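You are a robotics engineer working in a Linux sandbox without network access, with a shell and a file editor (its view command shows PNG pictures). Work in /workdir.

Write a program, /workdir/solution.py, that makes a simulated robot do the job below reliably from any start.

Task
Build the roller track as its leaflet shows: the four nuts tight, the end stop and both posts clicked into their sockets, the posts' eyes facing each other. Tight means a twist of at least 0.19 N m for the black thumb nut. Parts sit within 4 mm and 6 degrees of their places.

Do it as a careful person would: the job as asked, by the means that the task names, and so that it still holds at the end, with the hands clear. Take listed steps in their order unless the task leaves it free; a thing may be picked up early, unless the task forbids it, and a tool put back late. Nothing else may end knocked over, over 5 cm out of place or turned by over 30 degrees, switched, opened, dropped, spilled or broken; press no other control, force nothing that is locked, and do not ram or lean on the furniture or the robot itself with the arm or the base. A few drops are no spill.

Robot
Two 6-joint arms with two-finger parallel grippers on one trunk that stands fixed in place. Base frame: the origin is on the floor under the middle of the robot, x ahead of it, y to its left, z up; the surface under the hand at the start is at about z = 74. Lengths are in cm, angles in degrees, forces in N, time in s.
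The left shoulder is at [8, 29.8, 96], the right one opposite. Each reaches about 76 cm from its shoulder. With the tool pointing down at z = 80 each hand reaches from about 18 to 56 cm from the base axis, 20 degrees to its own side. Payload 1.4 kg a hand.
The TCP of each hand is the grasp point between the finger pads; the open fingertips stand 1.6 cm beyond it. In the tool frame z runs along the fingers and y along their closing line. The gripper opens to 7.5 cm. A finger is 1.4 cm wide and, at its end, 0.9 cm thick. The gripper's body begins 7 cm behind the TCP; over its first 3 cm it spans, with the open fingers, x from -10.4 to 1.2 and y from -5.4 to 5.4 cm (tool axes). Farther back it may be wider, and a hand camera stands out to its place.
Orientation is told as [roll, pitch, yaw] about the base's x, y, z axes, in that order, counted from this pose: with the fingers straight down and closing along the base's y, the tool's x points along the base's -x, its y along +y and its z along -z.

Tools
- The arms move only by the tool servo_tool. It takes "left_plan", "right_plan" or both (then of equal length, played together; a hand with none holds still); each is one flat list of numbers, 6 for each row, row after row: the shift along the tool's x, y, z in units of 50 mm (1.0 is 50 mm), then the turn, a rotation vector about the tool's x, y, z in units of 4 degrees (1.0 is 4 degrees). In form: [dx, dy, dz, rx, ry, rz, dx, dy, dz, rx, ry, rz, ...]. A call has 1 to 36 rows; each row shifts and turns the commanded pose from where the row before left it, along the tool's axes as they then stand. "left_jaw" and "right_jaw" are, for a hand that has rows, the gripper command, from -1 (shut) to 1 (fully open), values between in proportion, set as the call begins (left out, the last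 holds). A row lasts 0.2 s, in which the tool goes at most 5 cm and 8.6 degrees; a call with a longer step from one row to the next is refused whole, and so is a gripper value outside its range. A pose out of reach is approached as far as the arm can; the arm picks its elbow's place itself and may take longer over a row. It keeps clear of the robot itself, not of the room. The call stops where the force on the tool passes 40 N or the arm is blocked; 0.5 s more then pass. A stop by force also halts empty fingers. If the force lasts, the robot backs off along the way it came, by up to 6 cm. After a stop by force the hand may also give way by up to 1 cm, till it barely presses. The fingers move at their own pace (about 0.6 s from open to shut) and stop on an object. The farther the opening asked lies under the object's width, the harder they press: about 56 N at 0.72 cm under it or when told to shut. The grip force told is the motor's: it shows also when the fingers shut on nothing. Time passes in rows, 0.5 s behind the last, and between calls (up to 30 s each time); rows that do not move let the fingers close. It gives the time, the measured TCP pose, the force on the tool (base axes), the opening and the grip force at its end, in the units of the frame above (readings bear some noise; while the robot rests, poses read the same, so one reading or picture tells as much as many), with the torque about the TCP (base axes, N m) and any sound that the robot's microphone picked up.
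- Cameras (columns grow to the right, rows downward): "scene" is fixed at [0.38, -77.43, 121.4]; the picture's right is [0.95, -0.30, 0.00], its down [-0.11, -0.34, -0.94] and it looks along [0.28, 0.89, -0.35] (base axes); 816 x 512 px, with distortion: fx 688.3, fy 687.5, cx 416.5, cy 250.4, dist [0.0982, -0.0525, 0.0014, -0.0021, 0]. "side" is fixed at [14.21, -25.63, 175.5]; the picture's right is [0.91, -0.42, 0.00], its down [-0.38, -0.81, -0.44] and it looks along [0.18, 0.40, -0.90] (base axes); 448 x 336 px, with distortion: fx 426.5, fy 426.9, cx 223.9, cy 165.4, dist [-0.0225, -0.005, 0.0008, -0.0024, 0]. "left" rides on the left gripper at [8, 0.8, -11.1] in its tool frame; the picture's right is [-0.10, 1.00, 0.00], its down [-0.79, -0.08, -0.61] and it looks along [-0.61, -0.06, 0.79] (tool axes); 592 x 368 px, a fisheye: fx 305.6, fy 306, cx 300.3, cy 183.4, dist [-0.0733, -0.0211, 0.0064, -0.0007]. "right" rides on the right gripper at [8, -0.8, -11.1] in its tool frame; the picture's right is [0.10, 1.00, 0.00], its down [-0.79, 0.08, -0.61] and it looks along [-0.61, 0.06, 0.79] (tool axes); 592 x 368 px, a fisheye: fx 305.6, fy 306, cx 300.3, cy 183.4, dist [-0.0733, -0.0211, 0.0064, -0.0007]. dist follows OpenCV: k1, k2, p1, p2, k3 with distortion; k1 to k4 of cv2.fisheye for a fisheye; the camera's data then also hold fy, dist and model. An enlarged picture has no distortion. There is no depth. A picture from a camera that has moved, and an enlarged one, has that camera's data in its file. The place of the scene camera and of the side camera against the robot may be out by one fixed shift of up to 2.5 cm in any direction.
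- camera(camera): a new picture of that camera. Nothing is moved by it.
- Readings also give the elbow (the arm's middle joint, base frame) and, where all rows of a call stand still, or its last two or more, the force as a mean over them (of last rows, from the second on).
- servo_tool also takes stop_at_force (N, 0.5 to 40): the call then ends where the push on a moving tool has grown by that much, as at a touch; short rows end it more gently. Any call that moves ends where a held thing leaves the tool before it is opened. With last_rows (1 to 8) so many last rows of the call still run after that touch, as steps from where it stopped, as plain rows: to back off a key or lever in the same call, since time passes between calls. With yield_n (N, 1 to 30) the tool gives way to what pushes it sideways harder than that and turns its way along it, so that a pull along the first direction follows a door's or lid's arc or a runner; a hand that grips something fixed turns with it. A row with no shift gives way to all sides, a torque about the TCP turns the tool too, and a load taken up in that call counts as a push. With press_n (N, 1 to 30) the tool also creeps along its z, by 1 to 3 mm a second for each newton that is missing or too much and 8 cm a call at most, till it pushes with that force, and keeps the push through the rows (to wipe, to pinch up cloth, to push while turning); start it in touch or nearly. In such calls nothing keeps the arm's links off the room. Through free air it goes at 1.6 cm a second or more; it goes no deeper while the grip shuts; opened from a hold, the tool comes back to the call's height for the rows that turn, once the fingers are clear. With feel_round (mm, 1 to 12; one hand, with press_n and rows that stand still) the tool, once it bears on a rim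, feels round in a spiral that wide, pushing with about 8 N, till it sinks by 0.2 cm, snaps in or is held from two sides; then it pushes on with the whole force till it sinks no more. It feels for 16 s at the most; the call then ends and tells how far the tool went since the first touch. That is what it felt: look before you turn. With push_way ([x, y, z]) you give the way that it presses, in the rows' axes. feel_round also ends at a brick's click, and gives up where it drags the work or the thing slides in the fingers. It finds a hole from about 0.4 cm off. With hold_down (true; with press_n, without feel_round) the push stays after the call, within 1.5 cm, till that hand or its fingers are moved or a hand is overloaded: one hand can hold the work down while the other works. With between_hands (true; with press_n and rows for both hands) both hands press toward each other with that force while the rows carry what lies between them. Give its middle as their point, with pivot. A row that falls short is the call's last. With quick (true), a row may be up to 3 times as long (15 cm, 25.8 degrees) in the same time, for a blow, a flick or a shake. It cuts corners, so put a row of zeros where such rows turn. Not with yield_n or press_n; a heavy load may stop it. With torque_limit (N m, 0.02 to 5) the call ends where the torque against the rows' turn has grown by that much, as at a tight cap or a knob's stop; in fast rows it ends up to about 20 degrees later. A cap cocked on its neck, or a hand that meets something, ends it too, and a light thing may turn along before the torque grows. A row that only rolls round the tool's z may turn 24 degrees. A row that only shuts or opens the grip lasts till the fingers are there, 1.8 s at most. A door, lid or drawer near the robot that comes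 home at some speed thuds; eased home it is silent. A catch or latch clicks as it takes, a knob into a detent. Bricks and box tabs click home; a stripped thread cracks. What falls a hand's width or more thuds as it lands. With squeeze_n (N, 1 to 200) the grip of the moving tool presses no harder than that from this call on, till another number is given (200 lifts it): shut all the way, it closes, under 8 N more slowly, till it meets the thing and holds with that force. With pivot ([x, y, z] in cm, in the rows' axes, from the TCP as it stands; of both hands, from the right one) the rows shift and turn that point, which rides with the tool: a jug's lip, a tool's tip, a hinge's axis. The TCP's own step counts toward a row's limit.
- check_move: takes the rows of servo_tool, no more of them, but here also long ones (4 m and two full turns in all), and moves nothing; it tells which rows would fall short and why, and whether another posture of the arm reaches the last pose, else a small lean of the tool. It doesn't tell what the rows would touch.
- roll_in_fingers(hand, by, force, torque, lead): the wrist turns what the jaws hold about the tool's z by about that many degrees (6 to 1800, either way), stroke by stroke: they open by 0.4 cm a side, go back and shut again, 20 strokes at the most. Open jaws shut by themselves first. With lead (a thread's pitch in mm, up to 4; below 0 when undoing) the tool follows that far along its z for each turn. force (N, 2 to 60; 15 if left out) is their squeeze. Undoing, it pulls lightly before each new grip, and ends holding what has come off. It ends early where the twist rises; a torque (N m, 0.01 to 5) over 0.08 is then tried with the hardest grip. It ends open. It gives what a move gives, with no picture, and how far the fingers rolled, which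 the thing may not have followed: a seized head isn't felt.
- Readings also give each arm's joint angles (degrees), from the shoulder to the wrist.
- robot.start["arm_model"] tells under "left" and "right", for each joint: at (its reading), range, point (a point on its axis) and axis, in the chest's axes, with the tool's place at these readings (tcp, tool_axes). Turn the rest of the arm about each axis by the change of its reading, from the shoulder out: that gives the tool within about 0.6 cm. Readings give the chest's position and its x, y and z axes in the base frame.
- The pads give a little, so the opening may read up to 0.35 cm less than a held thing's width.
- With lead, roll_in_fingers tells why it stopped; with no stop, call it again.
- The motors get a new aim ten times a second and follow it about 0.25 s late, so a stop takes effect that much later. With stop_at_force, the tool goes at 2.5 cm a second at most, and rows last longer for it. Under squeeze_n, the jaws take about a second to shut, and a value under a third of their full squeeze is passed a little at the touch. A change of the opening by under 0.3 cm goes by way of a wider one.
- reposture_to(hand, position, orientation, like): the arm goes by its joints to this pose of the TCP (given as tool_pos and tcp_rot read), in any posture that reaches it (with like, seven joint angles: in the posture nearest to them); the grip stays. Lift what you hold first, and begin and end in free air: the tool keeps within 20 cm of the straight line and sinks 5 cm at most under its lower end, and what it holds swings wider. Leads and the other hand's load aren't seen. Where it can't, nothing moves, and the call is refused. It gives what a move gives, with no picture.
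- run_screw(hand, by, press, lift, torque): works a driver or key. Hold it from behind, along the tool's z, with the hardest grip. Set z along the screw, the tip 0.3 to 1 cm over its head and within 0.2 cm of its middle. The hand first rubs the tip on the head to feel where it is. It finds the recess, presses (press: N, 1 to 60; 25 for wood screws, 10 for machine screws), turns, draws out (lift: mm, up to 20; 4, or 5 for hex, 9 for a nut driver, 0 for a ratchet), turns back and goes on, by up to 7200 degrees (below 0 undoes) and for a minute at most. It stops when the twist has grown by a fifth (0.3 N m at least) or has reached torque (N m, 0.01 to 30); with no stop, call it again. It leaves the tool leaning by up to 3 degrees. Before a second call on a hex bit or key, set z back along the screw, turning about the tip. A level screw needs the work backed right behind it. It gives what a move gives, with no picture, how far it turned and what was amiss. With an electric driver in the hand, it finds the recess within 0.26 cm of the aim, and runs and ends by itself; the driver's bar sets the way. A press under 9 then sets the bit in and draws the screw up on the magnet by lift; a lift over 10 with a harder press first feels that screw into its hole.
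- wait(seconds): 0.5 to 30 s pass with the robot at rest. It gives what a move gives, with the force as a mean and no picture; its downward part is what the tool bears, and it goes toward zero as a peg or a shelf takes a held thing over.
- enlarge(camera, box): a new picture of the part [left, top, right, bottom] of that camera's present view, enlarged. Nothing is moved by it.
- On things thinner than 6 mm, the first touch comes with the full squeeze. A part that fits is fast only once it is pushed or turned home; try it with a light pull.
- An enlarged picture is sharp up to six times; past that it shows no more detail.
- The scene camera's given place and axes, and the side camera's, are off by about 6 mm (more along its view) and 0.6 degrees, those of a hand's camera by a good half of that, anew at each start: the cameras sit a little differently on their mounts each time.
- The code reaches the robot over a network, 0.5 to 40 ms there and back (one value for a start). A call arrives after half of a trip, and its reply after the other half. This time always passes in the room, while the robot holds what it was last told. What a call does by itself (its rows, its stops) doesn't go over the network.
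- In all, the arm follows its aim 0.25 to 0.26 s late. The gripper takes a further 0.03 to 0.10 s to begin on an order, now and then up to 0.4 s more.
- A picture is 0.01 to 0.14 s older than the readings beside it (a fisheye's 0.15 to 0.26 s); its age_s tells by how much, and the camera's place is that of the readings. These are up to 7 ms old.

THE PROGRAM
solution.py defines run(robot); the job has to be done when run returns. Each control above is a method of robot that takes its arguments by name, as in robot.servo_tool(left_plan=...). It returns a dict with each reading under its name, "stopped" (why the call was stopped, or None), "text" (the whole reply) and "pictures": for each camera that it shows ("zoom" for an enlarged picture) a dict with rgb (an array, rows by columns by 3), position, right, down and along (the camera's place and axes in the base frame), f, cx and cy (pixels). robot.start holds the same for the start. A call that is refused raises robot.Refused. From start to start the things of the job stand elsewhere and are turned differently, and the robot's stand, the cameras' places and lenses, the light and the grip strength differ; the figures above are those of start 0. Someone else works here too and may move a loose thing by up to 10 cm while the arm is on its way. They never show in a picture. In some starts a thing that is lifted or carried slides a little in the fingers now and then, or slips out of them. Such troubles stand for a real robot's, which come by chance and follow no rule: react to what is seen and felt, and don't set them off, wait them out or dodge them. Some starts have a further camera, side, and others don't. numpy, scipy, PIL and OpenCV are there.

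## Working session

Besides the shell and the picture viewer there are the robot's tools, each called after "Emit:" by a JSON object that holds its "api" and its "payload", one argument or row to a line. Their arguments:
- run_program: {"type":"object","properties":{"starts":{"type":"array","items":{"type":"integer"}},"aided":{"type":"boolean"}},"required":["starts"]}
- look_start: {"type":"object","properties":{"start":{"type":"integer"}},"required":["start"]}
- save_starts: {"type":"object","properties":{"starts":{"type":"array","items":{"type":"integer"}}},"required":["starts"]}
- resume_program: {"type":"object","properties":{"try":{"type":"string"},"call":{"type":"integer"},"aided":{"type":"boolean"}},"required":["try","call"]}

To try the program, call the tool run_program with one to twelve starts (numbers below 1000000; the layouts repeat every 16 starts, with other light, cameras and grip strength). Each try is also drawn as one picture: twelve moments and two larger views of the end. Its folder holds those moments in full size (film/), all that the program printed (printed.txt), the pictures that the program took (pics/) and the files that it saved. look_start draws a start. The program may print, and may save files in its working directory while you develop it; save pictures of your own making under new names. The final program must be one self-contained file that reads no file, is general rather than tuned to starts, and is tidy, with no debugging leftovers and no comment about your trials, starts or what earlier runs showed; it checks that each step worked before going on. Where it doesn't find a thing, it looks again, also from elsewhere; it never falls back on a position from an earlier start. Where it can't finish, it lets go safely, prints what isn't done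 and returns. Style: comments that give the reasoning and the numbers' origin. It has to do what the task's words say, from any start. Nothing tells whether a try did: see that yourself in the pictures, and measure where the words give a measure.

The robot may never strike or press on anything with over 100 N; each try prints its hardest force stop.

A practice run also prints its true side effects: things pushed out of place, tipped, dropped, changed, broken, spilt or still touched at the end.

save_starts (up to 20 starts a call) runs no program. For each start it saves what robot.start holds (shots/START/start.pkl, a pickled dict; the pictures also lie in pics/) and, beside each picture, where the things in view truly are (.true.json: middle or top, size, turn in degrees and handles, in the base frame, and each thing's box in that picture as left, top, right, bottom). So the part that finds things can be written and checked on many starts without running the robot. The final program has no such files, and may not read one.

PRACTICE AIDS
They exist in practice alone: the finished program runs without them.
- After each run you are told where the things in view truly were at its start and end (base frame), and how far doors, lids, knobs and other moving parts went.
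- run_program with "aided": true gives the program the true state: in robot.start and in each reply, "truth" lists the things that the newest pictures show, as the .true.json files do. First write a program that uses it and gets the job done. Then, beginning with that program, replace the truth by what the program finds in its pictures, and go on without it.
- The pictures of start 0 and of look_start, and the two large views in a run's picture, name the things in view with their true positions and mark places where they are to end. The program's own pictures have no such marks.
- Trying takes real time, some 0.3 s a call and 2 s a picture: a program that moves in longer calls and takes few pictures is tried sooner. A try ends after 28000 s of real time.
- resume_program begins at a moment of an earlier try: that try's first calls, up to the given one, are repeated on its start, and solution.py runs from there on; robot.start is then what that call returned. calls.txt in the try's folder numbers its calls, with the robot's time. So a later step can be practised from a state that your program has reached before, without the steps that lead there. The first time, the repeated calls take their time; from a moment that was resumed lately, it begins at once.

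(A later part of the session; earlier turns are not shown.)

```bash
cd /workdir; cat src/40_arm* src/50_survey*
```

```text
# --------------------------------------------------------------------------------------------------------------- arms
# Link lengths and ranges are those of robot.start["arm_model"], with all joints counted from the upright upper arm
# and the hanging hand: swing, shoulder, elbow, wrist pitch, wrist roll, hand turn. The elbow is kept 9 degrees short of
# its stop, because a nearly straight arm falls centimetres short of where it is read to be.

LOWEST, HIGHEST = np.array([-148, -88, -57, -178, -88, -118]), np.array([148, 118, 85, -2, 88, 118])
UPPER_ARM, FOREARM, WRIST = 26.4, (24.5, 0, 6), 7.4
DOWN = Ry(180)
HAND = shift(-4.4, 0, -16.63) @ DOWN
# How far a joint's aim must lead before friction lets it go: some three quarters of what slow to-and-fro moves show,
# since too much lead makes corrections overshoot.
SLACK = np.array([0.03, 0.15, 0.06, 0.35, 0.35, 0.42])
STIFFNESS = np.array([250, 250, 200, 15, 9, 8])  # N m for each radian that a joint trails its aim
LASH = np.array([0.13, 0.04, 0.02, 0.04, 0.07, 0.05])  # how far pictures show each link to trail its motor's reading


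def hand_pose(x, y, z, yaw=0.0, pitch=0.0):
    """Fingers down, the camera behind them as seen along yaw; a negative pitch leans the fingertips forward."""
    return shift(x, y, z) @ Rz(yaw) @ Ry(pitch) @ DOWN


def picture_pose(picture):
    u, _, v = np.linalg.svd(np.c_[picture["right"], picture["down"], picture["along"]])
    M = shift(*picture["position"])
    M[:3, :3] = u @ v
    return M


def chain(q):
    """The tool's pose from the foot of the arm."""
    return (Rz(q[0]) @ shift(2) @ Ry(q[1]) @ shift(z=UPPER_ARM) @ Ry(q[2]) @ shift(*FOREARM)
            @ Ry(q[3]) @ shift(z=-WRIST) @ Rx(q[4]) @ Rz(q[5]) @ HAND)


def joints(M):
    """The inverse of chain, elbow up. Beyond reach the elbow comes out past its stop."""
    E = M @ inv(HAND)
    p = E[:3, 3]
    swing = np.degrees(np.arctan2(p[1], p[0]))
    R = Rz(-swing) @ E
    pitch = np.arctan2(R[0, 2], R[2, 2])
    roll, spin = np.arcsin(np.clip(-R[1, 2], -1, 1)), np.arctan2(R[1, 0], R[1, 1])
    out, up = np.hypot(p[0], p[1]) - 2 + WRIST * np.sin(pitch), p[2] + WRIST * np.cos(pitch)
    a, b = UPPER_ARM, norm(FOREARM)
    cosine = (out ** 2 + up ** 2 - a * a - b * b) / (2 * a * b)
    bend = np.arccos(max(cosine, -1)) if cosine < 1 else 1 - cosine
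    shoulder = np.arctan2(out, up) - np.arctan2(b * np.sin(bend), a + b * np.cos(bend))
    elbow = bend - np.arctan2(FOREARM[0], FOREARM[2])
    return np.r_[swing, np.degrees([shoulder, elbow, pitch - shoulder - elbow, roll, spin])]


class Arm:
    """One arm in true coordinates: offsets turn the motors' readings into the joints' real angles.

    told is the tool's pose as it is read, counted from the told place of the arm's foot; base is the foot's true place.
    """

    def __init__(self, robot, side):
        self.robot, self.side = robot, side
        self.told_base = np.array(robot.start["chest position"]) + (6, 30 if side == "left" else -30, 0)
        self.base, self.offsets, self.errors = self.told_base, np.zeros(6), np.zeros(9)
        picture = robot.start["pictures"].get(side) or robot.camera(camera=side)["pictures"][side]
        self.lens = {key: picture[key] for key in ("f", "fy", "cx", "cy", "dist")}
        self.frame = picture["rgb"].shape[1::-1]
        self.read, self.lash, self.white, self.heard = None, np.zeros(6), None, ""
        self.note(robot.start)
        self.restart()
        self.first = self.q
        self.told_mount = inv(shift(*self.told_base) @ self.told) @ picture_pose(picture)
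        self.mount = self.told_mount
        self.held, self.fix = None, np.eye(4)

    def correct(self, errors):
        """Takes six joint offsets and a small shift. In its first posture the tool's place is read about right."""
        self.goal = self.goal + errors[:6] - self.offsets
        self.errors, self.offsets = errors, errors[:6]
        self.base = self.told_base + (chain(self.first) - chain(self.first + self.offsets))[:3, 3] + errors[6:]

    def forward(self, q):
        return shift(*self.base) @ chain(q)

    def inverse(self, M):
        return joints(shift(*-self.base) @ M)

    def margin(self, M):
        """Degrees to the nearest joint stop, of the readings or of an elbow that reaches M from the told foot."""
        read = self.inverse(M) - self.offsets
        least = np.minimum(read - LOWEST, HIGHEST - read).min()
        return least if least < 0 or read[2] > 0 else min(least, joints(shift(*-self.told_base) @ M)[2] - LOWEST[2])

    def note(self, reply):
        self.told = shift(*(reply[self.side + "_tool_pos"] - self.told_base))
        self.told[:3, :3] = Rotation.from_euler("xyz", reply[self.side + "_tcp_rot"], degrees=True).as_matrix()
        self.told = self.told @ DOWN
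        before, self.read = self.read, joints(self.told)
        if before is not None:
            self.lash = np.clip(self.lash + before - self.read, -LASH, LASH)
        self.width, self.force = reply[self.side + "_width"], np.array(reply[self.side + "_ft_force"])
        self.torque = np.array(reply[self.side + "_torque"])
        self.reply, self.heard = reply, self.heard + str(reply.get("heard", ""))

    @property
    def q(self):
        return self.read + self.lash + self.offsets

    @property
    def pose(self):
        return self.forward(self.q)

    def restart(self):
        """After a stop the robot takes up its aim from where the arm stands."""
        self.aim, self.goal, self.slack, self.bias = self.told, self.q, -self.lash, np.zeros(6)

    def rebase(self):
        """Takes the aim anew from the readings after a move through free air, when each joint trails by its slack.

        Rows are steps from the robot's aim, so a degree of error in it grows to half a cm within 30 cm.
        """
        self.goal, self.bias = self.q, np.zeros(6)
        self.aim = chain(self.goal - self.offsets + self.slack)

    def play(self, path, rest=3, width=None, **options):
        """Runs through joint angles, one row each, and tells whether it got to the end."""
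        rows = []
        for q in path:
            self.slack = np.clip(self.slack + 6 * (q - self.goal), -SLACK - LASH, SLACK + LASH)
            self.goal = q
            aim = chain(q - self.offsets + self.slack + self.bias)
            x = twist(inv(self.aim) @ aim)
            parts = int(max(norm(x[:3]) / 4.8, norm(x[3:]) / 8.3)) + 1  # a row takes 5 cm and 8.6 degrees at most
            for M in [self.aim @ step(x * (i + 1) / parts) for i in range(parts)]:
                rows.append(twist(inv(self.aim) @ M) / (5, 5, 5, 4, 4, 4))
                self.aim = M
        rows += [np.zeros(6)] * rest
        if width is not None:
            options[self.side + "_jaw"] = float(np.clip(width / 3.75 - 1, -1, 1))
        for i in range(0, len(rows), 36):
            self.note(self.robot.servo_tool(**{self.side + "_plan": np.ravel(rows[i:i + 36]).tolist()}, **options))
            if self.reply["stopped"] or "as far as the arm can" in self.reply["text"]:
                self.restart()
            if self.held and ("left the tool" in self.reply["text"] or self.width < PARTS[self.held.kind].width - 0.45):
                raise Astray("the %s slipped out of the fingers" % self.held.kind)
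            if self.reply["stopped"] or "as far as the arm can" in self.reply["text"]:
                return False
        return True

    def line(self, A, B, pace=1.0):
        """Joint angles along a straight line, in steps of pace cm or three times as many degrees."""
        x = twist(inv(A) @ B)
        n = int(max(norm(x[:3]), norm(x[3:]) / 3) / pace) + 1
        return [self.inverse(A @ step(x * (i + 1) / n)) for i in range(n)]

    def slide(self, M, pace=1.0, **options):
        if self.margin(M) < -12:
            raise Trouble("a move is out of reach")
        return self.play(self.line(self.forward(self.goal), M, pace), **options)

    def jaws(self, width, rest=4, **options):
        self.play([], rest, width, **options)

    def bodies(self, M, width):
        return gripper(M, width, SOLID_FINGERS) + [(CAMERA, M)]

    def raised(self, q, floor):
        """The posture near q in which hand and load are above floor(points); at long reach it draws in and leans."""
        for _ in range(12):
            M = self.forward(q)
            P = [apply(W, solid.corners) for solid, W in self.bodies(M, 6)]
            P = np.vstack(P + ([apply(M @ self.held.local, self.held.solid.bounds)] if self.held else []))
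            lack = np.max(floor(P) - P[:, 2])
            if lack < 0.05:
                break
            M = shift(z=min(lack, 3)) @ M
            inward = shift(*apply(Rz(q[0]), (-0.3, 0, 0)))
            for _ in range(20):
                if self.inverse(M)[2] > min(q[2], LOWEST[2] + 10):
                    break
                M = inward @ M
            q = self.inverse(M)
            q[3] = min(q[3], HIGHEST[3] + self.offsets[3] - 3)
        return q

    def travel(self, M, floor, rest=4, **options):
        """Goes up, across above floor, and down to M."""
        start, end = self.goal, self.inverse(M)
        if self.margin(M) < -12:
            raise Trouble("a place is out of reach")
        a, b = self.raised(start, floor), self.raised(end, floor)
        way = [start] + self.line(self.forward(start), self.forward(a), 2)
        way += [self.raised(a + (b - a) * t, floor) for t in np.linspace(0, 1, 13)[1:]]
        way = np.array(way + self.line(self.forward(b), M, 2))
        moves = np.array([twist(inv(self.forward(p)) @ self.forward(q)) for p, q in zip(way, way[1:])])
        rows = np.r_[0, np.cumsum(np.maximum(norm(moves[:, :3]) / 3.5, norm(moves[:, 3:]) / 7.5) + 1e-6)]
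        n = int(rows[-1]) + 3  # easing in and out takes a row at each end
        speed = np.minimum(np.minimum(np.arange(n) + 1, n - np.arange(n)), 3)
        at = np.cumsum(speed) / speed.sum() * rows[-1]
        self.bias = np.zeros(6)
        if not self.play(np.array([np.interp(at, rows, joint) for joint in way.T]).T, rest, **options):
            raise Trouble("the arm was stopped on its way: %s" % (self.reply["stopped"] or "out of reach"))
        LOG("   miss", self.goal - self.q)
        self.rebase()

    def back_off(self, distance=4.0):
        """Draws the hand back along its fingers."""
        self.slide(self.pose @ shift(z=-distance), 1.5)
        self.rebase()

    def jacobian(self, q, point):
        """How far a point of the tool frame goes for each degree of each joint, one row for a joint."""
        return np.array([apply(self.forward(q + 0.1 * e), point) - apply(self.forward(q), point) for e in np.eye(6)]) / 0.1

    def bear(self, M, point, forces):
        """Stays at M while a point of the tool frame bears on something with these forces, one row each.

        Aiming lower would not do: the wrist is so soft that it would tilt, and push sideways by up to half as much.
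        """
        q = self.inverse(M)
        lead = np.degrees(np.degrees(np.array(forces) @ self.jacobian(q, point).T / 100) / STIFFNESS)
        return self.play(q + lead)

    def nudge(self, M, point, sharp, above=0.0, **options):
        """One step from where the arm is read to be, to bring a point of the tool frame above its place under M.

        Friction makes small moves of the wrist uncertain. So wrist joints that are within sharp degrees are aimed at
        the middle of the band in which it holds them, and the stiff first three joints make up for them.
        """
        now, q, place = self.q, self.inverse(M), apply(M, point) + (0, 0, above)
        q[3:] = np.where(abs(q - now)[3:] < sharp, now[3:], q[3:])
        for _ in range(2):
            J = self.jacobian(q, point)[:3]
            q[:3] += np.linalg.solve(J @ J.T + 1e-4 * np.eye(3), J @ (place - apply(self.forward(q), point)))
        miss = self.goal - now
        crept = (self.slack == 0) & (abs(miss) > 0.12)  # so its aim has wandered to the edge of the band
        self.bias = np.clip(self.bias + miss + crept * np.sign(miss) * SLACK, -1.5, 1.5)
        self.goal, self.slack = now, np.zeros(6)
        return self.play([q], **options)

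    def settle(self, M, point, within, sharp, above=0.0, tries=4):
        for _ in range(tries):
            off = apply(self.pose, point) - apply(M, point) - (0, 0, above)
            if norm(off) < within and abs(self.inverse(M) - self.q)[3:].max() < 1.5 * sharp:
                break
            self.nudge(M, point, sharp, above)

    def zoom(self, u, v, half):
        """An undistorted picture of the square about the direction (u, v, 1) of the hand camera."""
        lens = self.lens
        ends = np.array([[[u - half, v], [u + half, v]]], float)
        K = np.array([[lens["f"], 0, lens["cx"]], [0, lens["fy"], lens["cy"]], [0, 0, 1]], float)
        x, y = cv2.fisheye.distortPoints(ends, K, np.array(lens["dist"][:4], float))[0].T
        middle = np.clip(y.mean(), 6, self.frame[1] - 6)  # a flat box is filled out to a square, even past the frame
        frame = [max(x[0], 0), middle - 5, min(x[1], self.frame[0]), middle + 5]
        return View(self, self.robot.enlarge(camera=self.side, box=[int(round(b)) for b in frame])["pictures"]["zoom"])

    def look(self, points, spare=1.0):
        """A picture of these points, and of spare cm round them."""
        P = apply(inv(self.pose @ self.mount), points)
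        depth = np.maximum(P[:, 2:], 4)
        low, high = ((P[:, :2] - spare) / depth).min(0), ((P[:, :2] + spare) / depth).max(0)
        low, high = np.clip(low, (-1, -1.4), (0.6, 0)), np.clip(high, (-0.6, -1), (1, 0.35))  # the palm hides v > 0.35
        middle = np.maximum((low + high) / 2, (-1, -0.64))
        return self.zoom(*middle, np.clip(np.r_[middle - low, high - middle].max(), 0.14, 0.85))


# -------------------------------------------------------------------------------------------------------- calibration

LANDMARKS = ("bed", "full tray", "full rack")
LOOSE = {"rail": 2, "stop": 1, "sender": 1, "nut": 4, "reflector": 1}
POSTS = ("reflector", "sender")
STANDING = ("stop",) + POSTS


def sight(kind, view, guess=None):
    """Where a big thing stands before the camera: (kind, view, pose in the camera's frame, covariance), or None."""
    guesses = [guess] if guess is not None else candidates(kind, [view], lambda P: P[:, 0] < 72, 2, spread=0.5)
    fits = [Fit([Thing(kind, M)], [view], (2, 2, 2, 4, 4, 4), (1.5, 1, 0.6, 0.3, 0.15, 0.08)) for M in guesses]
    fit = max(fits, key=lambda f: f.score, default=None)
    if fit is None or fit.score < 0.58 or fit.count < 200:
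        return None
    # Besides the fit's own error, play and flex put the hand some 0.08 cm and 0.15 degrees off in each posture.
    tool = inv(fit.pose) @ view.tool
    J = np.array([twist(tool @ step(e) @ inv(tool)) for e in np.diag(np.repeat([0.08, 0.15], 3))]).T
    return kind, view, inv(view.pose) @ fit.pose, 4 * np.linalg.inv(fit.information + 1e-3 * np.eye(6)) + J @ J.T


def calibrate(arms, sightings):
    """Sets each arm's joint offsets so that the landmarks stand level and still. Returns their poses."""
    kinds = sorted({kind for kind, _, _, _ in sightings})
    roots = [np.linalg.cholesky(np.linalg.inv(cover)).T for _, _, _, cover in sightings]
    begun = {kind: view.pose @ N for kind, view, N, _ in sightings}
    doubt = np.array([0.3, 0.6, 0.9, 4, 1.5, 3.5, 0.15, 0.15, 0.2])  # the wrist has most of the error that the task tells of

    def unpack(x):
        arms[0].correct(x[:9].copy())
        arms[1].correct(x[9:18].copy())
        return {kind: shift(a, b, TABLE) @ Rz(c) for kind, (a, b, c) in zip(kinds, x[18:].reshape(-1, 3))}

    def errors(x):
        places = unpack(x)
        out = [x[:18] / np.tile(doubt, 2)]
        for (kind, view, N, _), root in zip(sightings, roots):
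            D = inv(view.pose @ N) @ places[kind]
            out.append(root @ twist(D @ Rz(180) if D[0, 0] < 0 and LOOKS[kind][0] == 180 else D))
        return np.concatenate(out)

    x = np.concatenate([arm.errors for arm in arms] + [[*begun[kind][:2, 3], heading(begun[kind])] for kind in kinds])
    result = least_squares(errors, least_squares(errors, x, max_nfev=4).x, loss="cauchy", f_scale=3, max_nfev=8)
    places = unpack(result.x)
    LOG("calib", *[a.errors for a in arms], "res", norm(result.fun[18:].reshape(-1, 6)).round(1))
    return places


# -------------------------------------------------------------------------------------------------------------- scene

class Scene:
    """The two arms and what is known of the table."""

    def __init__(self, robot):
        self.arms = [Arm(robot, side) for side in ("left", "right")]
        self.things, self.views, self.sightings, self.places = [], [], [], {}
        self.bed = self.leaflet = self.front = self.clutter = None

    def others(self, *left_out):
        return [thing for thing in self.things if thing not in left_out]

    def floor(self, P):
        """The height to travel at: 3 cm over the posts, the tallest parts, and as far from the leaflet."""
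        height = np.where(P[:, 0] < 19, 15.5, 12.4)  # the stand's slab ends at x = 16.4, 13.5 cm over the table
        if self.leaflet:
            x, y, _ = apply(inv(self.leaflet.pose), P).T
            height = np.maximum(height, np.minimum((x + 5.5) * np.sqrt(3), 30) * (abs(y - 13.7) < 25))
        return TABLE + height

    def park(self, arm):
        """Draws an arm in to its own side, out of the other's way, and turns its camera on the bed."""
        side = np.sign(arm.base[1])
        q = np.array([30 * side, -2, 8, -14, 0, 0.0])
        if self.bed:
            def astray(wrist):  # the bed should show above the fingertips, with the wrist bent no more than that needs
                way = unit(apply(inv(arm.forward(np.r_[q[:3], wrist]) @ arm.mount), self.bed.middle))
                return np.r_[way - (0, -0.3, 0.95), (wrist - q[3:]) / (200, 200, 600)]
            q[3:] = least_squares(astray, (-15, 0, -60 * side), bounds=((-50, -50, -105), (-12, 50, 105))).x
        if abs(q - arm.q).max() > 8:
            arm.travel(arm.forward(q), self.floor, width=0.5)

    def go(self, arm, M, **options):
        self.park(self.arms[arm is self.arms[0]])
        arm.travel(M, self.floor, **options)

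    def overlook(self, arm, place, yaw=0.0, height=22.0):
        """Takes the camera as nearly over a place as the arm allows, seen along yaw from the arm's foot."""
        swing = np.degrees(np.arctan2(*(place - arm.base)[1::-1]))
        for back in range(40):
            M = shift(place[0], place[1], TABLE + height) @ Rz(swing) @ shift(-back) @ Ry(-min(back, 16)) @ Rz(yaw)
            M = M @ shift(3) @ DOWN
            if arm.margin(M) > 8:
                return self.go(arm, M, width=7.5)
        raise Trouble("no arm's posture looks at a place")

    def note_landmarks(self, view):
        self.views.append(view)
        for kind in LANDMARKS:
            guess = self.places.get(kind)
            if guess is None or shown(view, SOLIDS[kind], guess) > 0.4:
                seen = guess is not None and sight(kind, view, guess) or sight(kind, view)
                self.sightings += [seen] if seen else []
        if self.sightings and self.sightings[-1][1] is view:
            self.places = calibrate(self.arms, self.sightings)

    def check_camera(self, arm):
        """Finds how the camera sits, from the fingers; if the background hides their edges it waits for another."""
        if arm.mount is arm.told_mount:
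            views = []
            for width in (1.0, 6.0):
                arm.jaws(width)
                views.append(arm.zoom(0, 0.05, 0.4))
            mount = find_mount(arm, views)
            arm.mount = arm.mount if mount is None else mount

    def survey(self):
        """Each hand looks over its half of the table, and from two sides at a landmark to tell its joints apart."""
        for arm in self.arms:
            side = np.sign(arm.base[1])
            for x, y, pitch in ((37, 10, -5), (45, 12, -18), (49, 34, -18), (37, 34, -5)):
                self.go(arm, hand_pose(x, y * side, 98, 0, pitch), width=7.5)
                view = arm.zoom(0, -0.52, 0.85)
                self.check_camera(arm)
                self.note_landmarks(view)
            arm.white = np.median([view.white for view in self.views[-4:]], 0)
            if self.places:
                near = min(self.places.values(), key=lambda M: norm(M[:3, 3] - arm.base - (25, 0, 0)))[:3, 3]
                for yaw in (-75, 75):
                    self.overlook(arm, near, yaw)
                    self.note_landmarks(arm.look(near + box(pair(12), pair(12), (0, 4)), 0))
        for arm, y in itertools.product(self.arms, (22, 0, 48)):
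            if len(self.places) < len(LANDMARKS):
                self.overlook(arm, np.array([45, y * np.sign(arm.base[1]), TABLE]))
                self.note_landmarks(arm.zoom(0, -0.52, 0.85))
        if len(self.places) < len(LANDMARKS):
            raise Trouble("not found: " + ", ".join(kind for kind in LANDMARKS if kind not in self.places))
        self.bed, tray, rack = (Thing(kind.split()[-1], self.places[kind]) for kind in LANDMARKS)
        self.things = [self.bed, tray, rack, Thing("stand", np.eye(4))] + [Thing("plate", M, rack) for M in IN_RACK]
        self.things += [Thing("roller", M, tray) for M in IN_TRAY]
        fits = [Fit([Thing("leaflet", M)], self.views, (1, 1, 0.3, 0.3, 2, 3), (1.5, 1, 0.5, 0.25), self.things)
                for M in candidates("leaflet", self.views, lambda P: P[:, 0] > 45, 3, Rz(-40), 0.4)]
        best = max(fits, key=lambda fit: fit.score, default=None)
        if best and best.score > 0.35:
            self.leaflet = Thing("leaflet", level(best.pose))
            self.things.append(self.leaflet)
        LOG("leaflet", [round(f.score, 2) for f in fits])
        for kind, count in LOOSE.items():
            self.gather(kind, count)
        self.map_clutter()
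        # The bench's front edge is not seen, but the kit stands behind it, and the leaflet is within 5 degrees of square.
        self.front = self.leaflet.pose if self.leaflet else np.eye(4)
        self.front = self.front @ shift(3 + min(apply(inv(self.front), thing.bounds)[:, 0].min()
                                                for thing in self.things if thing.kind != "stand"))
        self.views, self.sightings = [], []

    def vacant(self, P, others, gap=0.5):
        """Which places on the table are before the leaflet and clear of the other things."""
        free = np.full(len(P), True)
        if self.leaflet:
            x, y, _ = apply(inv(self.leaflet.pose), P).T
            free = (x < -2) & (x > -55) & (abs(y - 13.7) < 45)  # the bench is 50 cm deep there, the kit's share 70 wide
        for thing in others:
            sides = ConvexHull(apply(thing.pose, thing.solid.corners)[:, :2]).equations
            free &= (P[:, :2] @ sides[:, :2].T + sides[:, 2]).max(1) > gap
        return free

    def gather(self, kind, count):
        """Adds the things of a kind. A doubtful one is looked at from close by; if none is left, from more places."""
        more = [(x, y, yaw) for yaw in (0, 60) for x, y in itertools.product((52, 30), (-8, 18, -30, 42))]
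        rejected = []
        while count:
            ranked = sorted((vouch(kind, self.views, M, self.things) for M in candidates(
                kind, self.views, lambda P: self.vacant(P, self.things + rejected), count + 5, spread=0.15)),
                key=lambda found: -found[0])
            LOG(kind, [(round(float(s), 2), M[:2, 3].round()) for s, M in ranked[:count + 2]])
            for score, M in ranked:
                if count and score > 0.2 and self.vacant(M[None, :3, 3], self.things)[0]:
                    if score < 0.4 or kind in POSTS:
                        score, M = self.look_closer(kind, M)
                    thing = Thing(kind, M)
                    if kind in POSTS and score >= 0.4:
                        thing.local = eye_forward(thing, self.views, self.things)
                    (self.things if score >= 0.4 else rejected).append(thing)
                    count -= score >= 0.4
            if count and not more:
                raise Trouble("not found: " + kind)
            for _ in range(2 if count else 0):
                x, y, yaw = more.pop(0)
                self.views.append(self.close_view(np.array([[x, y, TABLE]]), yaw, 15))

    def seek(self, thing):
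        """Finds a loose thing anew, first within the 10 cm that someone may have moved it."""
        self.things.remove(thing)
        self.views = [self.close_view(thing.bounds, yaw, 12) for yaw in (0, 60)]
        self.gather(thing.kind, 1)
        self.views = []

    def look_closer(self, kind, guess):
        """Scores a candidate afresh in a close view, in which it may lie a centimetre from where it was expected."""
        self.views.append(self.close_view(Thing(kind, guess).bounds))
        poses = [guess] + candidates(kind, self.views[-1:], lambda P: norm(P - guess[:3, 3]) < 2.5, 1)
        turns = (0, 90, 180, 270) if kind in POSTS else (0,)
        found = [vouch(kind, self.views[-1:], M @ Rz(a), self.things) for M in poses for a in turns]
        LOG("  close", np.array([s for s, _ in found]))
        return max(found, key=first)

    def close_view(self, points, yaw=0.0, spare=3.0):
        arm = min(self.arms, key=lambda a: norm(points.mean(0) - a.base))
        self.overlook(arm, points.mean(0), yaw, 17)
        return arm.look(points, spare)

    def map_clutter(self):
        """Points over the table that no view shows against bare table, and that no known thing explains."""
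        P = box(np.arange(14, 80, 0.5), np.arange(-48, 56, 0.5), [TABLE + 1.5])
        for view in self.views:
            at, seen = lookup(view, apply(inv(view.pose), P))
            P = P[~seen | (view.colour("pale")[at] < 128)]
        self.clutter = P[self.vacant(P - (0, 0, 1.5), [t for t in self.things if t is not self.leaflet], 1.0)]
```

```bash
cd /workdir; cat src/60_plan*
```

```text
# ----------------------------------------------------------------------------------------------------------- planning

class Part:
    """How a kind of part is handled.

    The fingers close across width, along its y turned by one of yaws, with the TCP at height and at one of the
    offsets along the fingers' breadth. They may come askew by one of rolls and swivels, for the part to right itself
    as they shut. It fits its seat in each of turns. At clear above the seat it is a centimetre over all that is
    built; it meets the seat at entry above it, and finds its way in when it is no more than play aside.
    """

    def __init__(self, width, height, yaws, turns, clear, entry, play, offsets=(), rolls=(), swivels=()):
        self.width, self.height, self.yaws, self.turns = width, height, yaws, turns
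        self.clear, self.entry, self.play = clear, entry, play
        self.offsets, self.rolls, self.swivels = ([0] + [a * s for a in sizes for s in SIGNS]
                                                  for sizes in (offsets, rolls, swivels))


ROUND = tuple(range(0, 360, 20))
PARTS = {  # in the leaflet's order
    "plate": Part(0.6, 3.9, (0, 180), (0, 180), 7.8, 4.6, 0.2, (1.8, 5.4), (5, 10, 15)),
    "roller": Part(2.0, 0.7, (90, -90), (0, 180), 3.9, 2.05, 0.2, (1,), (5, 10, 15, 20)),
    "rail": Part(1.6, 1.8, (0, 180), (0, 180), 3.6, 2.2, 0.12, (3, 6, 9.5), (4, 8, 12, 15)),
    "nut": Part(2.4, 1.95, ROUND, ROUND, 2.6, 1.0, 0.18),
    "stop": Part(0.96, 7.0, (90, -90), (0, 180), 8.2, 0.8, 0.13, (), (5, 10), (15, 30, 45)),
    "reflector": Part(1.94, 7.9, (0, 90, 180, 270), (0,), 7.0, 0.8, 0.13, (), (5,), (15, 30)),
}
PARTS["sender"] = PARTS["reflector"]
SEATS = {
    "plate": [shift(0, GAUGE * s, BED_TOP) for s in SIGNS],
    "roller": [shift(PITCH * i, 0, 4.4) for i in range(-2, 3)],
    "rail": [shift(0, GAUGE * s, PILLAR_TOP) for s in SIGNS],
    "nut": [shift(STUD_X * sx, GAUGE * sy, RAIL_TOP) for sx in SIGNS for sy in SIGNS],
    "stop": [shift(STUD_X, 0, BED_TOP)],
    "reflector": [shift(0, SOCKET_Y, BED_TOP) @ Rz(180)],
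    "sender": [shift(0, -SOCKET_Y, BED_TOP)],
}
FLAT = ("rail", "nut")  # these are gripped with the fingertips nearly on the table


def clearance(bodies, things, least):
    """The narrowest gap between any of the (solid, pose) bodies and any of the things, up to least."""
    corners = np.array([apply(M, solid.bounds) for solid, M in bodies])
    for thing in things:
        back, (low, high) = inv(thing.pose), thing.solid.bounds[[0, -1]]
        C = apply(back, corners)
        for k in np.flatnonzero(((C.max(1) > low - least) & (C.min(1) < high + least)).all(1)):
            solid, N = bodies[k][0], back @ bodies[k][1]
            for a, P in ((thing.solid, apply(N, solid.points)), (solid, apply(inv(N), thing.solid.points))):
                P = P[((P > a.bounds[0] - least) & (P < a.bounds[-1] + least)).all(1)]
                least = min(least, a.gap(P).min()) if len(P) else least
            if least < 0:
                return least
    return least


class Grasp:
    """pick is the tool's pose on the part as the fingers come, hold its pose once they have righted the part.

    Costs here and below are rough ranks of risk; a plan under 2 is an easy one.
    """

    def __init__(self, kind, yaw, offset, pitch, roll, swivel, last):
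        part, flat = PARTS[kind], kind in FLAT
        lean, tip = np.abs(np.sin(np.radians([pitch, roll]))), TIP * flat
        # A leaning fingertip must be higher by what its corner dips. A post's head reaches out toward its eye.
        at = shift(y=0.2 * (kind in POSTS)) @ Rz(yaw) @ shift(offset, 0, part.height - tip + flat * 0.6 * lean[0])
        hand = Ry(pitch) @ shift(z=tip) @ DOWN
        slot = shift(z=(0.7 - part.height) * (kind == "plate"))  # a plate can only tilt about the rack's slot
        self.pick = shift(z=flat * lean[1] * (part.width / 2 + 0.6)) @ at @ Rz(swivel) @ slot @ Rx(roll) @ inv(slot) @ hand
        self.hold, self.roll, self.swivel = at @ hand, roll, swivel
        self.opening = part.width + (0.7 if kind == "roller" else 1.4 if flat else 2) + abs(swivel) / 20
        self.opening += abs(roll) / 12 * (kind == "plate")
        self.cost = (roll / {"roller": 25}.get(kind, 7)) ** 2 + (swivel / 25) ** 2
        self.cost += abs(pitch) / 50 + abs(offset) / 30
        if last:  # a leaning or off-centre hold makes a part harder to aim
            self.cost += (pitch / 30) ** 2 + (offset / 6) ** 2


def hover(M):
    """The pose back along the fingers from which a part is first looked at, with the fingertips over all parts."""
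    return M @ shift(z=min(M[2, 3] - TABLE - 12.5, -5) / -M[2, 2])


@functools.lru_cache(None)
def grasps(kind, last):
    """All grasps, cheapest first; last tells that the part goes into its seat with them."""
    part, pitches = PARTS[kind], (0, -6, -12, -18, -26, -34, -42, 8, 16, 24, 30)
    return sorted((Grasp(kind, *way, last) for way in itertools.product(
        part.yaws, part.offsets, pitches, part.rolls, part.swivels)), key=lambda grasp: grasp.cost)


class Plan:
    """An arm takes a thing with a grasp to a goal: its seat in the bed's frame or, without one, a spot on the table."""

    def __init__(self, cost, thing, arm, grasp, goal):
        self.cost, self.thing, self.arm, self.grasp, self.goal = cost, thing, arm, grasp, goal
        self.seat = self.grip = None


class Planner(Scene):
    def strain(self, arm, *poses):
        """A cost for coming near a joint's stop, where there is little room to correct."""
        margin = np.inf
        for M in poses:
            margin = min(margin, arm.margin(M))
            if margin < 2:
                return np.inf
        return max(14 - margin, 0) / 10

    def crowding(self, arm, thing, poses, width, swept=()):
        """A cost for the nearness of other things and of the table to the hand, and to the thing at the swept poses."""
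        bodies = [body for M in poses for body in arm.bodies(M, width)] + [(thing.solid, M) for M in swept]
        if min(apply(M, solid.corners)[:, 2].min() for solid, M in bodies if solid in (PALM, CAMERA)) < TABLE + 1:
            return np.inf
        others = self.others(thing)
        loose = [t for t in others if not t.holder and t.kind in LOOSE]
        # The gap as a share of a comfortable one; a part that can be knocked over gets 0.7 cm more.
        gap = min(clearance(bodies, [t for t in others if t not in loose], 0.8) / 0.8,
                  clearance(bodies, [t for t in loose if t.kind in FLAT], 1.5) / 1.5,
                  (clearance(bodies, [t for t in loose if t.kind in STANDING], 2.2) - 0.7) / 1.5)
        if gap < 0.12:
            return np.inf
        near = self.clutter[norm(self.clutter - poses[0][:3, 3]) < 25]
        unknown = min([solid.gap(apply(inv(M), near)).min() for solid, M in bodies if len(near)] + [1.0])
        return 4 * (1 - gap) ** 2 + 2 * (1 - max(unknown, 0))

    def room(self, arm, thing, grasp):
        """A cost for what is in the way of a grasp, or hides the thing from the camera just before it."""
        M = thing.pose @ grasp.pick
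        swept = [M @ inv(grasp.hold)] if grasp.swivel else []
        if thing.kind == "plate" and thing.holder:
            # Tilted away from the rack's middle, a plate wedges in its slot and takes the rack along.
            if (thing.local @ grasp.pick @ inv(grasp.hold))[1, 2] * np.sign(thing.local[1, 3]) > 0.1:
                return np.inf
        cost = self.crowding(arm, thing, [M @ shift(z=-back) for back in (0, 2, 5, 8)], grasp.opening, swept)
        P, eye = apply(thing.pose, thing.solid.points[::3]), (M @ shift(z=-2) @ arm.mount)[:3, 3]
        hidden = [other.solid.hides(apply(inv(other.pose), P), apply(inv(other.pose), eye), 0.3)
                  for other in self.others(thing) if not thing.holder and norm(other.middle - eye) < 15 + other.solid.radius]
        share = np.any(hidden, 0).mean() if hidden else 0
        return cost + 3 * share / (1.1 - share)

    def best_goal(self, arm, thing, hold, goals, bound):
        """The cheapest of the (cost, pose) goals, which come in the order of their costs, for a part that is held so."""
        part, ranked, best = PARTS[thing.kind], [], (np.inf, None)
        for cost, goal in goals:
            if cost >= bound or len(ranked) >= 25:
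                break
            cost += self.strain(arm, goal @ hold, shift(z=part.clear) @ goal @ hold)
            ranked += [(cost, goal)] if cost < bound else []
        for cost, goal in sorted(ranked, key=first):
            if cost < min(best[0], bound):
                M = goal @ hold
                best = min(best, (cost + self.crowding(arm, thing, [M, M @ shift(z=-2)], part.width + 0.7), goal), key=first)
        return best

    def cheapest(self, thing, goals, last, bound=25.0):
        """The cheapest plan under a bound that takes a thing to one of the goals, or None."""
        best, known, pose = None, {}, thing.pose
        for grasp, arm in itertools.product(grasps(thing.kind, last), self.arms):
            if grasp.cost + goals[0][0] >= bound:
                break
            key = arm.side, grasp.hold.tobytes()
            cost = grasp.cost + known.get(key, goals[0])[0]
            if cost < bound:
                own = grasp.cost + self.strain(arm, pose @ grasp.pick, hover(pose @ grasp.pick))
                if own + goals[0][0] < bound and key not in known:
                    known[key] = self.best_goal(arm, thing, grasp.hold, goals, bound)
                cost = own + known.get(key, goals[0])[0]
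            if cost < bound:
                cost += self.room(arm, thing, grasp)
            if cost < bound:
                best, bound = Plan(cost, thing, arm, grasp, known[key][1]), cost - 0.3
        return best

    def seatings(self, kind, seat):
        """The poses in which a part fills its seat, with their costs."""
        rolls = (0, -8, 8, -16, 16) if kind == "roller" else (0,)
        return [(abs(roll) / 40, self.bed.pose @ seat @ Rz(a) @ Ry(roll)) for roll in rolls for a in PARTS[kind].turns]

    def spots(self, thing, seat):
        """Free poses on the table, with the cost of going on from each to the seat, cheapest first."""
        holds, goals = [], self.seatings(thing.kind, seat)
        for grasp, arm in itertools.product(grasps(thing.kind, True), self.arms):
            bound = min([cost for cost, _, _ in holds] + [8]) + 0.7
            if not grasp.roll and not grasp.swivel and grasp.cost < bound:
                holds.append((grasp.cost + self.best_goal(arm, thing, grasp.hold, goals, bound)[0], arm, grasp))
        holds = sorted(holds, key=first)[:4]
        corner, cell = np.array([21.0, -30.0]), 0.5
        cells = box(*(np.arange(a, a + 80, cell) for a in corner), [TABLE])
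        free = (self.vacant(cells, self.others(thing), 0) & (apply(inv(self.front), cells)[:, 0] > -1.5)).reshape(160, 160)
        free[tuple(np.round((self.clutter[:, :2] - corner) / cell).astype(int).clip(0, 159).T)] = False
        gaps = cv2.distanceTransform(np.pad(free[1:-1, 1:-1], 1).astype(np.uint8), cv2.DIST_L2, 5) * cell
        cells, found = cells.reshape(160, 160, 3)[:90:4, ::4].reshape(-1, 3), []
        for angle in range(0, 180 if thing.kind == "nut" else 360, 90 if thing.kind == "nut" else 15):
            P = (cells[:, None, :2] + apply(Rz(angle), thing.solid.points)[:, :2] - corner) / cell
            gap = gaps[tuple(np.moveaxis(np.round(P).astype(int).clip(0, 159), -1, 0))].min(1)
            for k in np.flatnonzero(gap > 1.5)[::1 + (thing.kind != "rail") * 2]:
                M = shift(*cells[k]) @ Rz(angle)
                cost = min(cost + self.strain(arm, hover(M @ grasp.pick), M @ grasp.pick) for cost, arm, grasp in holds)
                found.append((cost + max(4.5 - gap[k], 0) / 3 + norm(cells[k] - thing.middle) / 100, M))
        return sorted((spot for spot in found if spot[0] < np.inf), key=first)

    def plan(self, things, seat, relay=True):
        """The best way to fill a seat with one of the things: at once or, if that is hard, by way of a free spot."""
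        best = None
        for thing in things:
            if not best or best.cost > 2:
                best = self.cheapest(thing, self.seatings(thing.kind, seat), True, best.cost - 1 if best else 25) or best
        if best:
            best.seat = inv(self.bed.pose) @ best.goal
        for thing in things:
            if relay and thing.kind in LOOSE and (not best or best.seat is not None and best.cost > 3):
                spots = self.spots(thing, seat)
                best = spots and self.cheapest(thing, spots, False, best.cost - 0.5 if best else 25) or best
        return best

    def raking(self, rail):
        """The best way to hook the shut fingers behind an end of a far rail and draw it in: (arm, pose on it, pull)."""
        ways = []
        for arm, end, lean, spin in itertools.product(self.arms, pair(9), (24, 30, 36, 42), range(-110, 111, 20)):
            A = rail.pose @ shift(end)
            A = A @ Rz(180 * (apply(inv(A), arm.base)[1] > 0))  # its y now points away from the arm
            swing = np.degrees(np.arctan2(*(apply(A, (0, 2.5, 0)) - arm.base)[1::-1]))
            M = inv(A) @ shift(*A[:3, 3]) @ Rz(swing) @ Ry(-lean) @ Rz(spin) @ DOWN
            P = np.vstack([apply(M, finger.points) for finger in SOLID_FINGERS])
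            low = P[:, 2].min()  # the fingertips go 0.2 cm over the table and 0.6 cm behind the rail
            M = A @ shift(0, 1.4 - P[P[:, 2] < low + 1.1, 1].min(), 0.2 - low) @ M
            for pull in (7, 4):
                cost = lean / 20 + 8 / pull + self.strain(arm, M, hover(M))
                if cost < np.inf:
                    way, pivot = -pull * A[:3, 1], rail.pose @ shift(-end * 1.2)
                    swung = np.sign(np.cross(A[:3, 3] - pivot[:3, 3], way)[2]) * np.degrees(pull / 20)
                    cost += self.crowding(arm, rail, [M, M @ shift(z=-4), shift(*way / 2) @ M, shift(*way) @ M], 0,
                                          [pivot @ Rz(swung * t) @ inv(pivot) @ rail.pose for t in (0.3, 0.7, 1.1)])
                    ways.append((cost, arm, inv(rail.pose) @ M, way))
        return min([way for way in ways if way[0] < np.inf], key=first, default=[None])[1:]

    def stroke(self, nut, near):
        """The arm and its poses, in the bed's frame, for a long clockwise turn of a nut; the arm near is preferred.

        A hand that leans keeps its wrist nearer to the nut's axis, so it can turn a nut farther away.
        """
        best, at = (0, None, None), shift(*nut.local[:2, 3], RAIL_TOP + 0.2)
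        for arm, pitch in itertools.product(self.arms, (0, -6, -12, -18, -24)):
            hold, run = Grasp("nut", 0, 0, pitch, 0, 0, True).hold, []
            swing = np.degrees(np.arctan2(*(nut.middle - arm.base)[1::-1])) - heading(self.bed.pose)
            for yaw in range(120, -121, -8):
                M = self.bed.pose @ at @ Rz(swing + yaw) @ hold
                free = self.strain(arm, M, M @ shift(z=-3)) < 1 and self.crowding(arm, nut, [M], 3.6) < np.inf
                run = run + [at @ Rz(swing + yaw) @ hold] if free else []
                best = max(best, (min(len(run), 24) * (1 + pitch / 60) * (1 + (arm is near)), arm, run[-24:]), key=first)
        if best[0] < 3:
            raise Trouble("no arm can turn a nut there")
        return best[1:]
```

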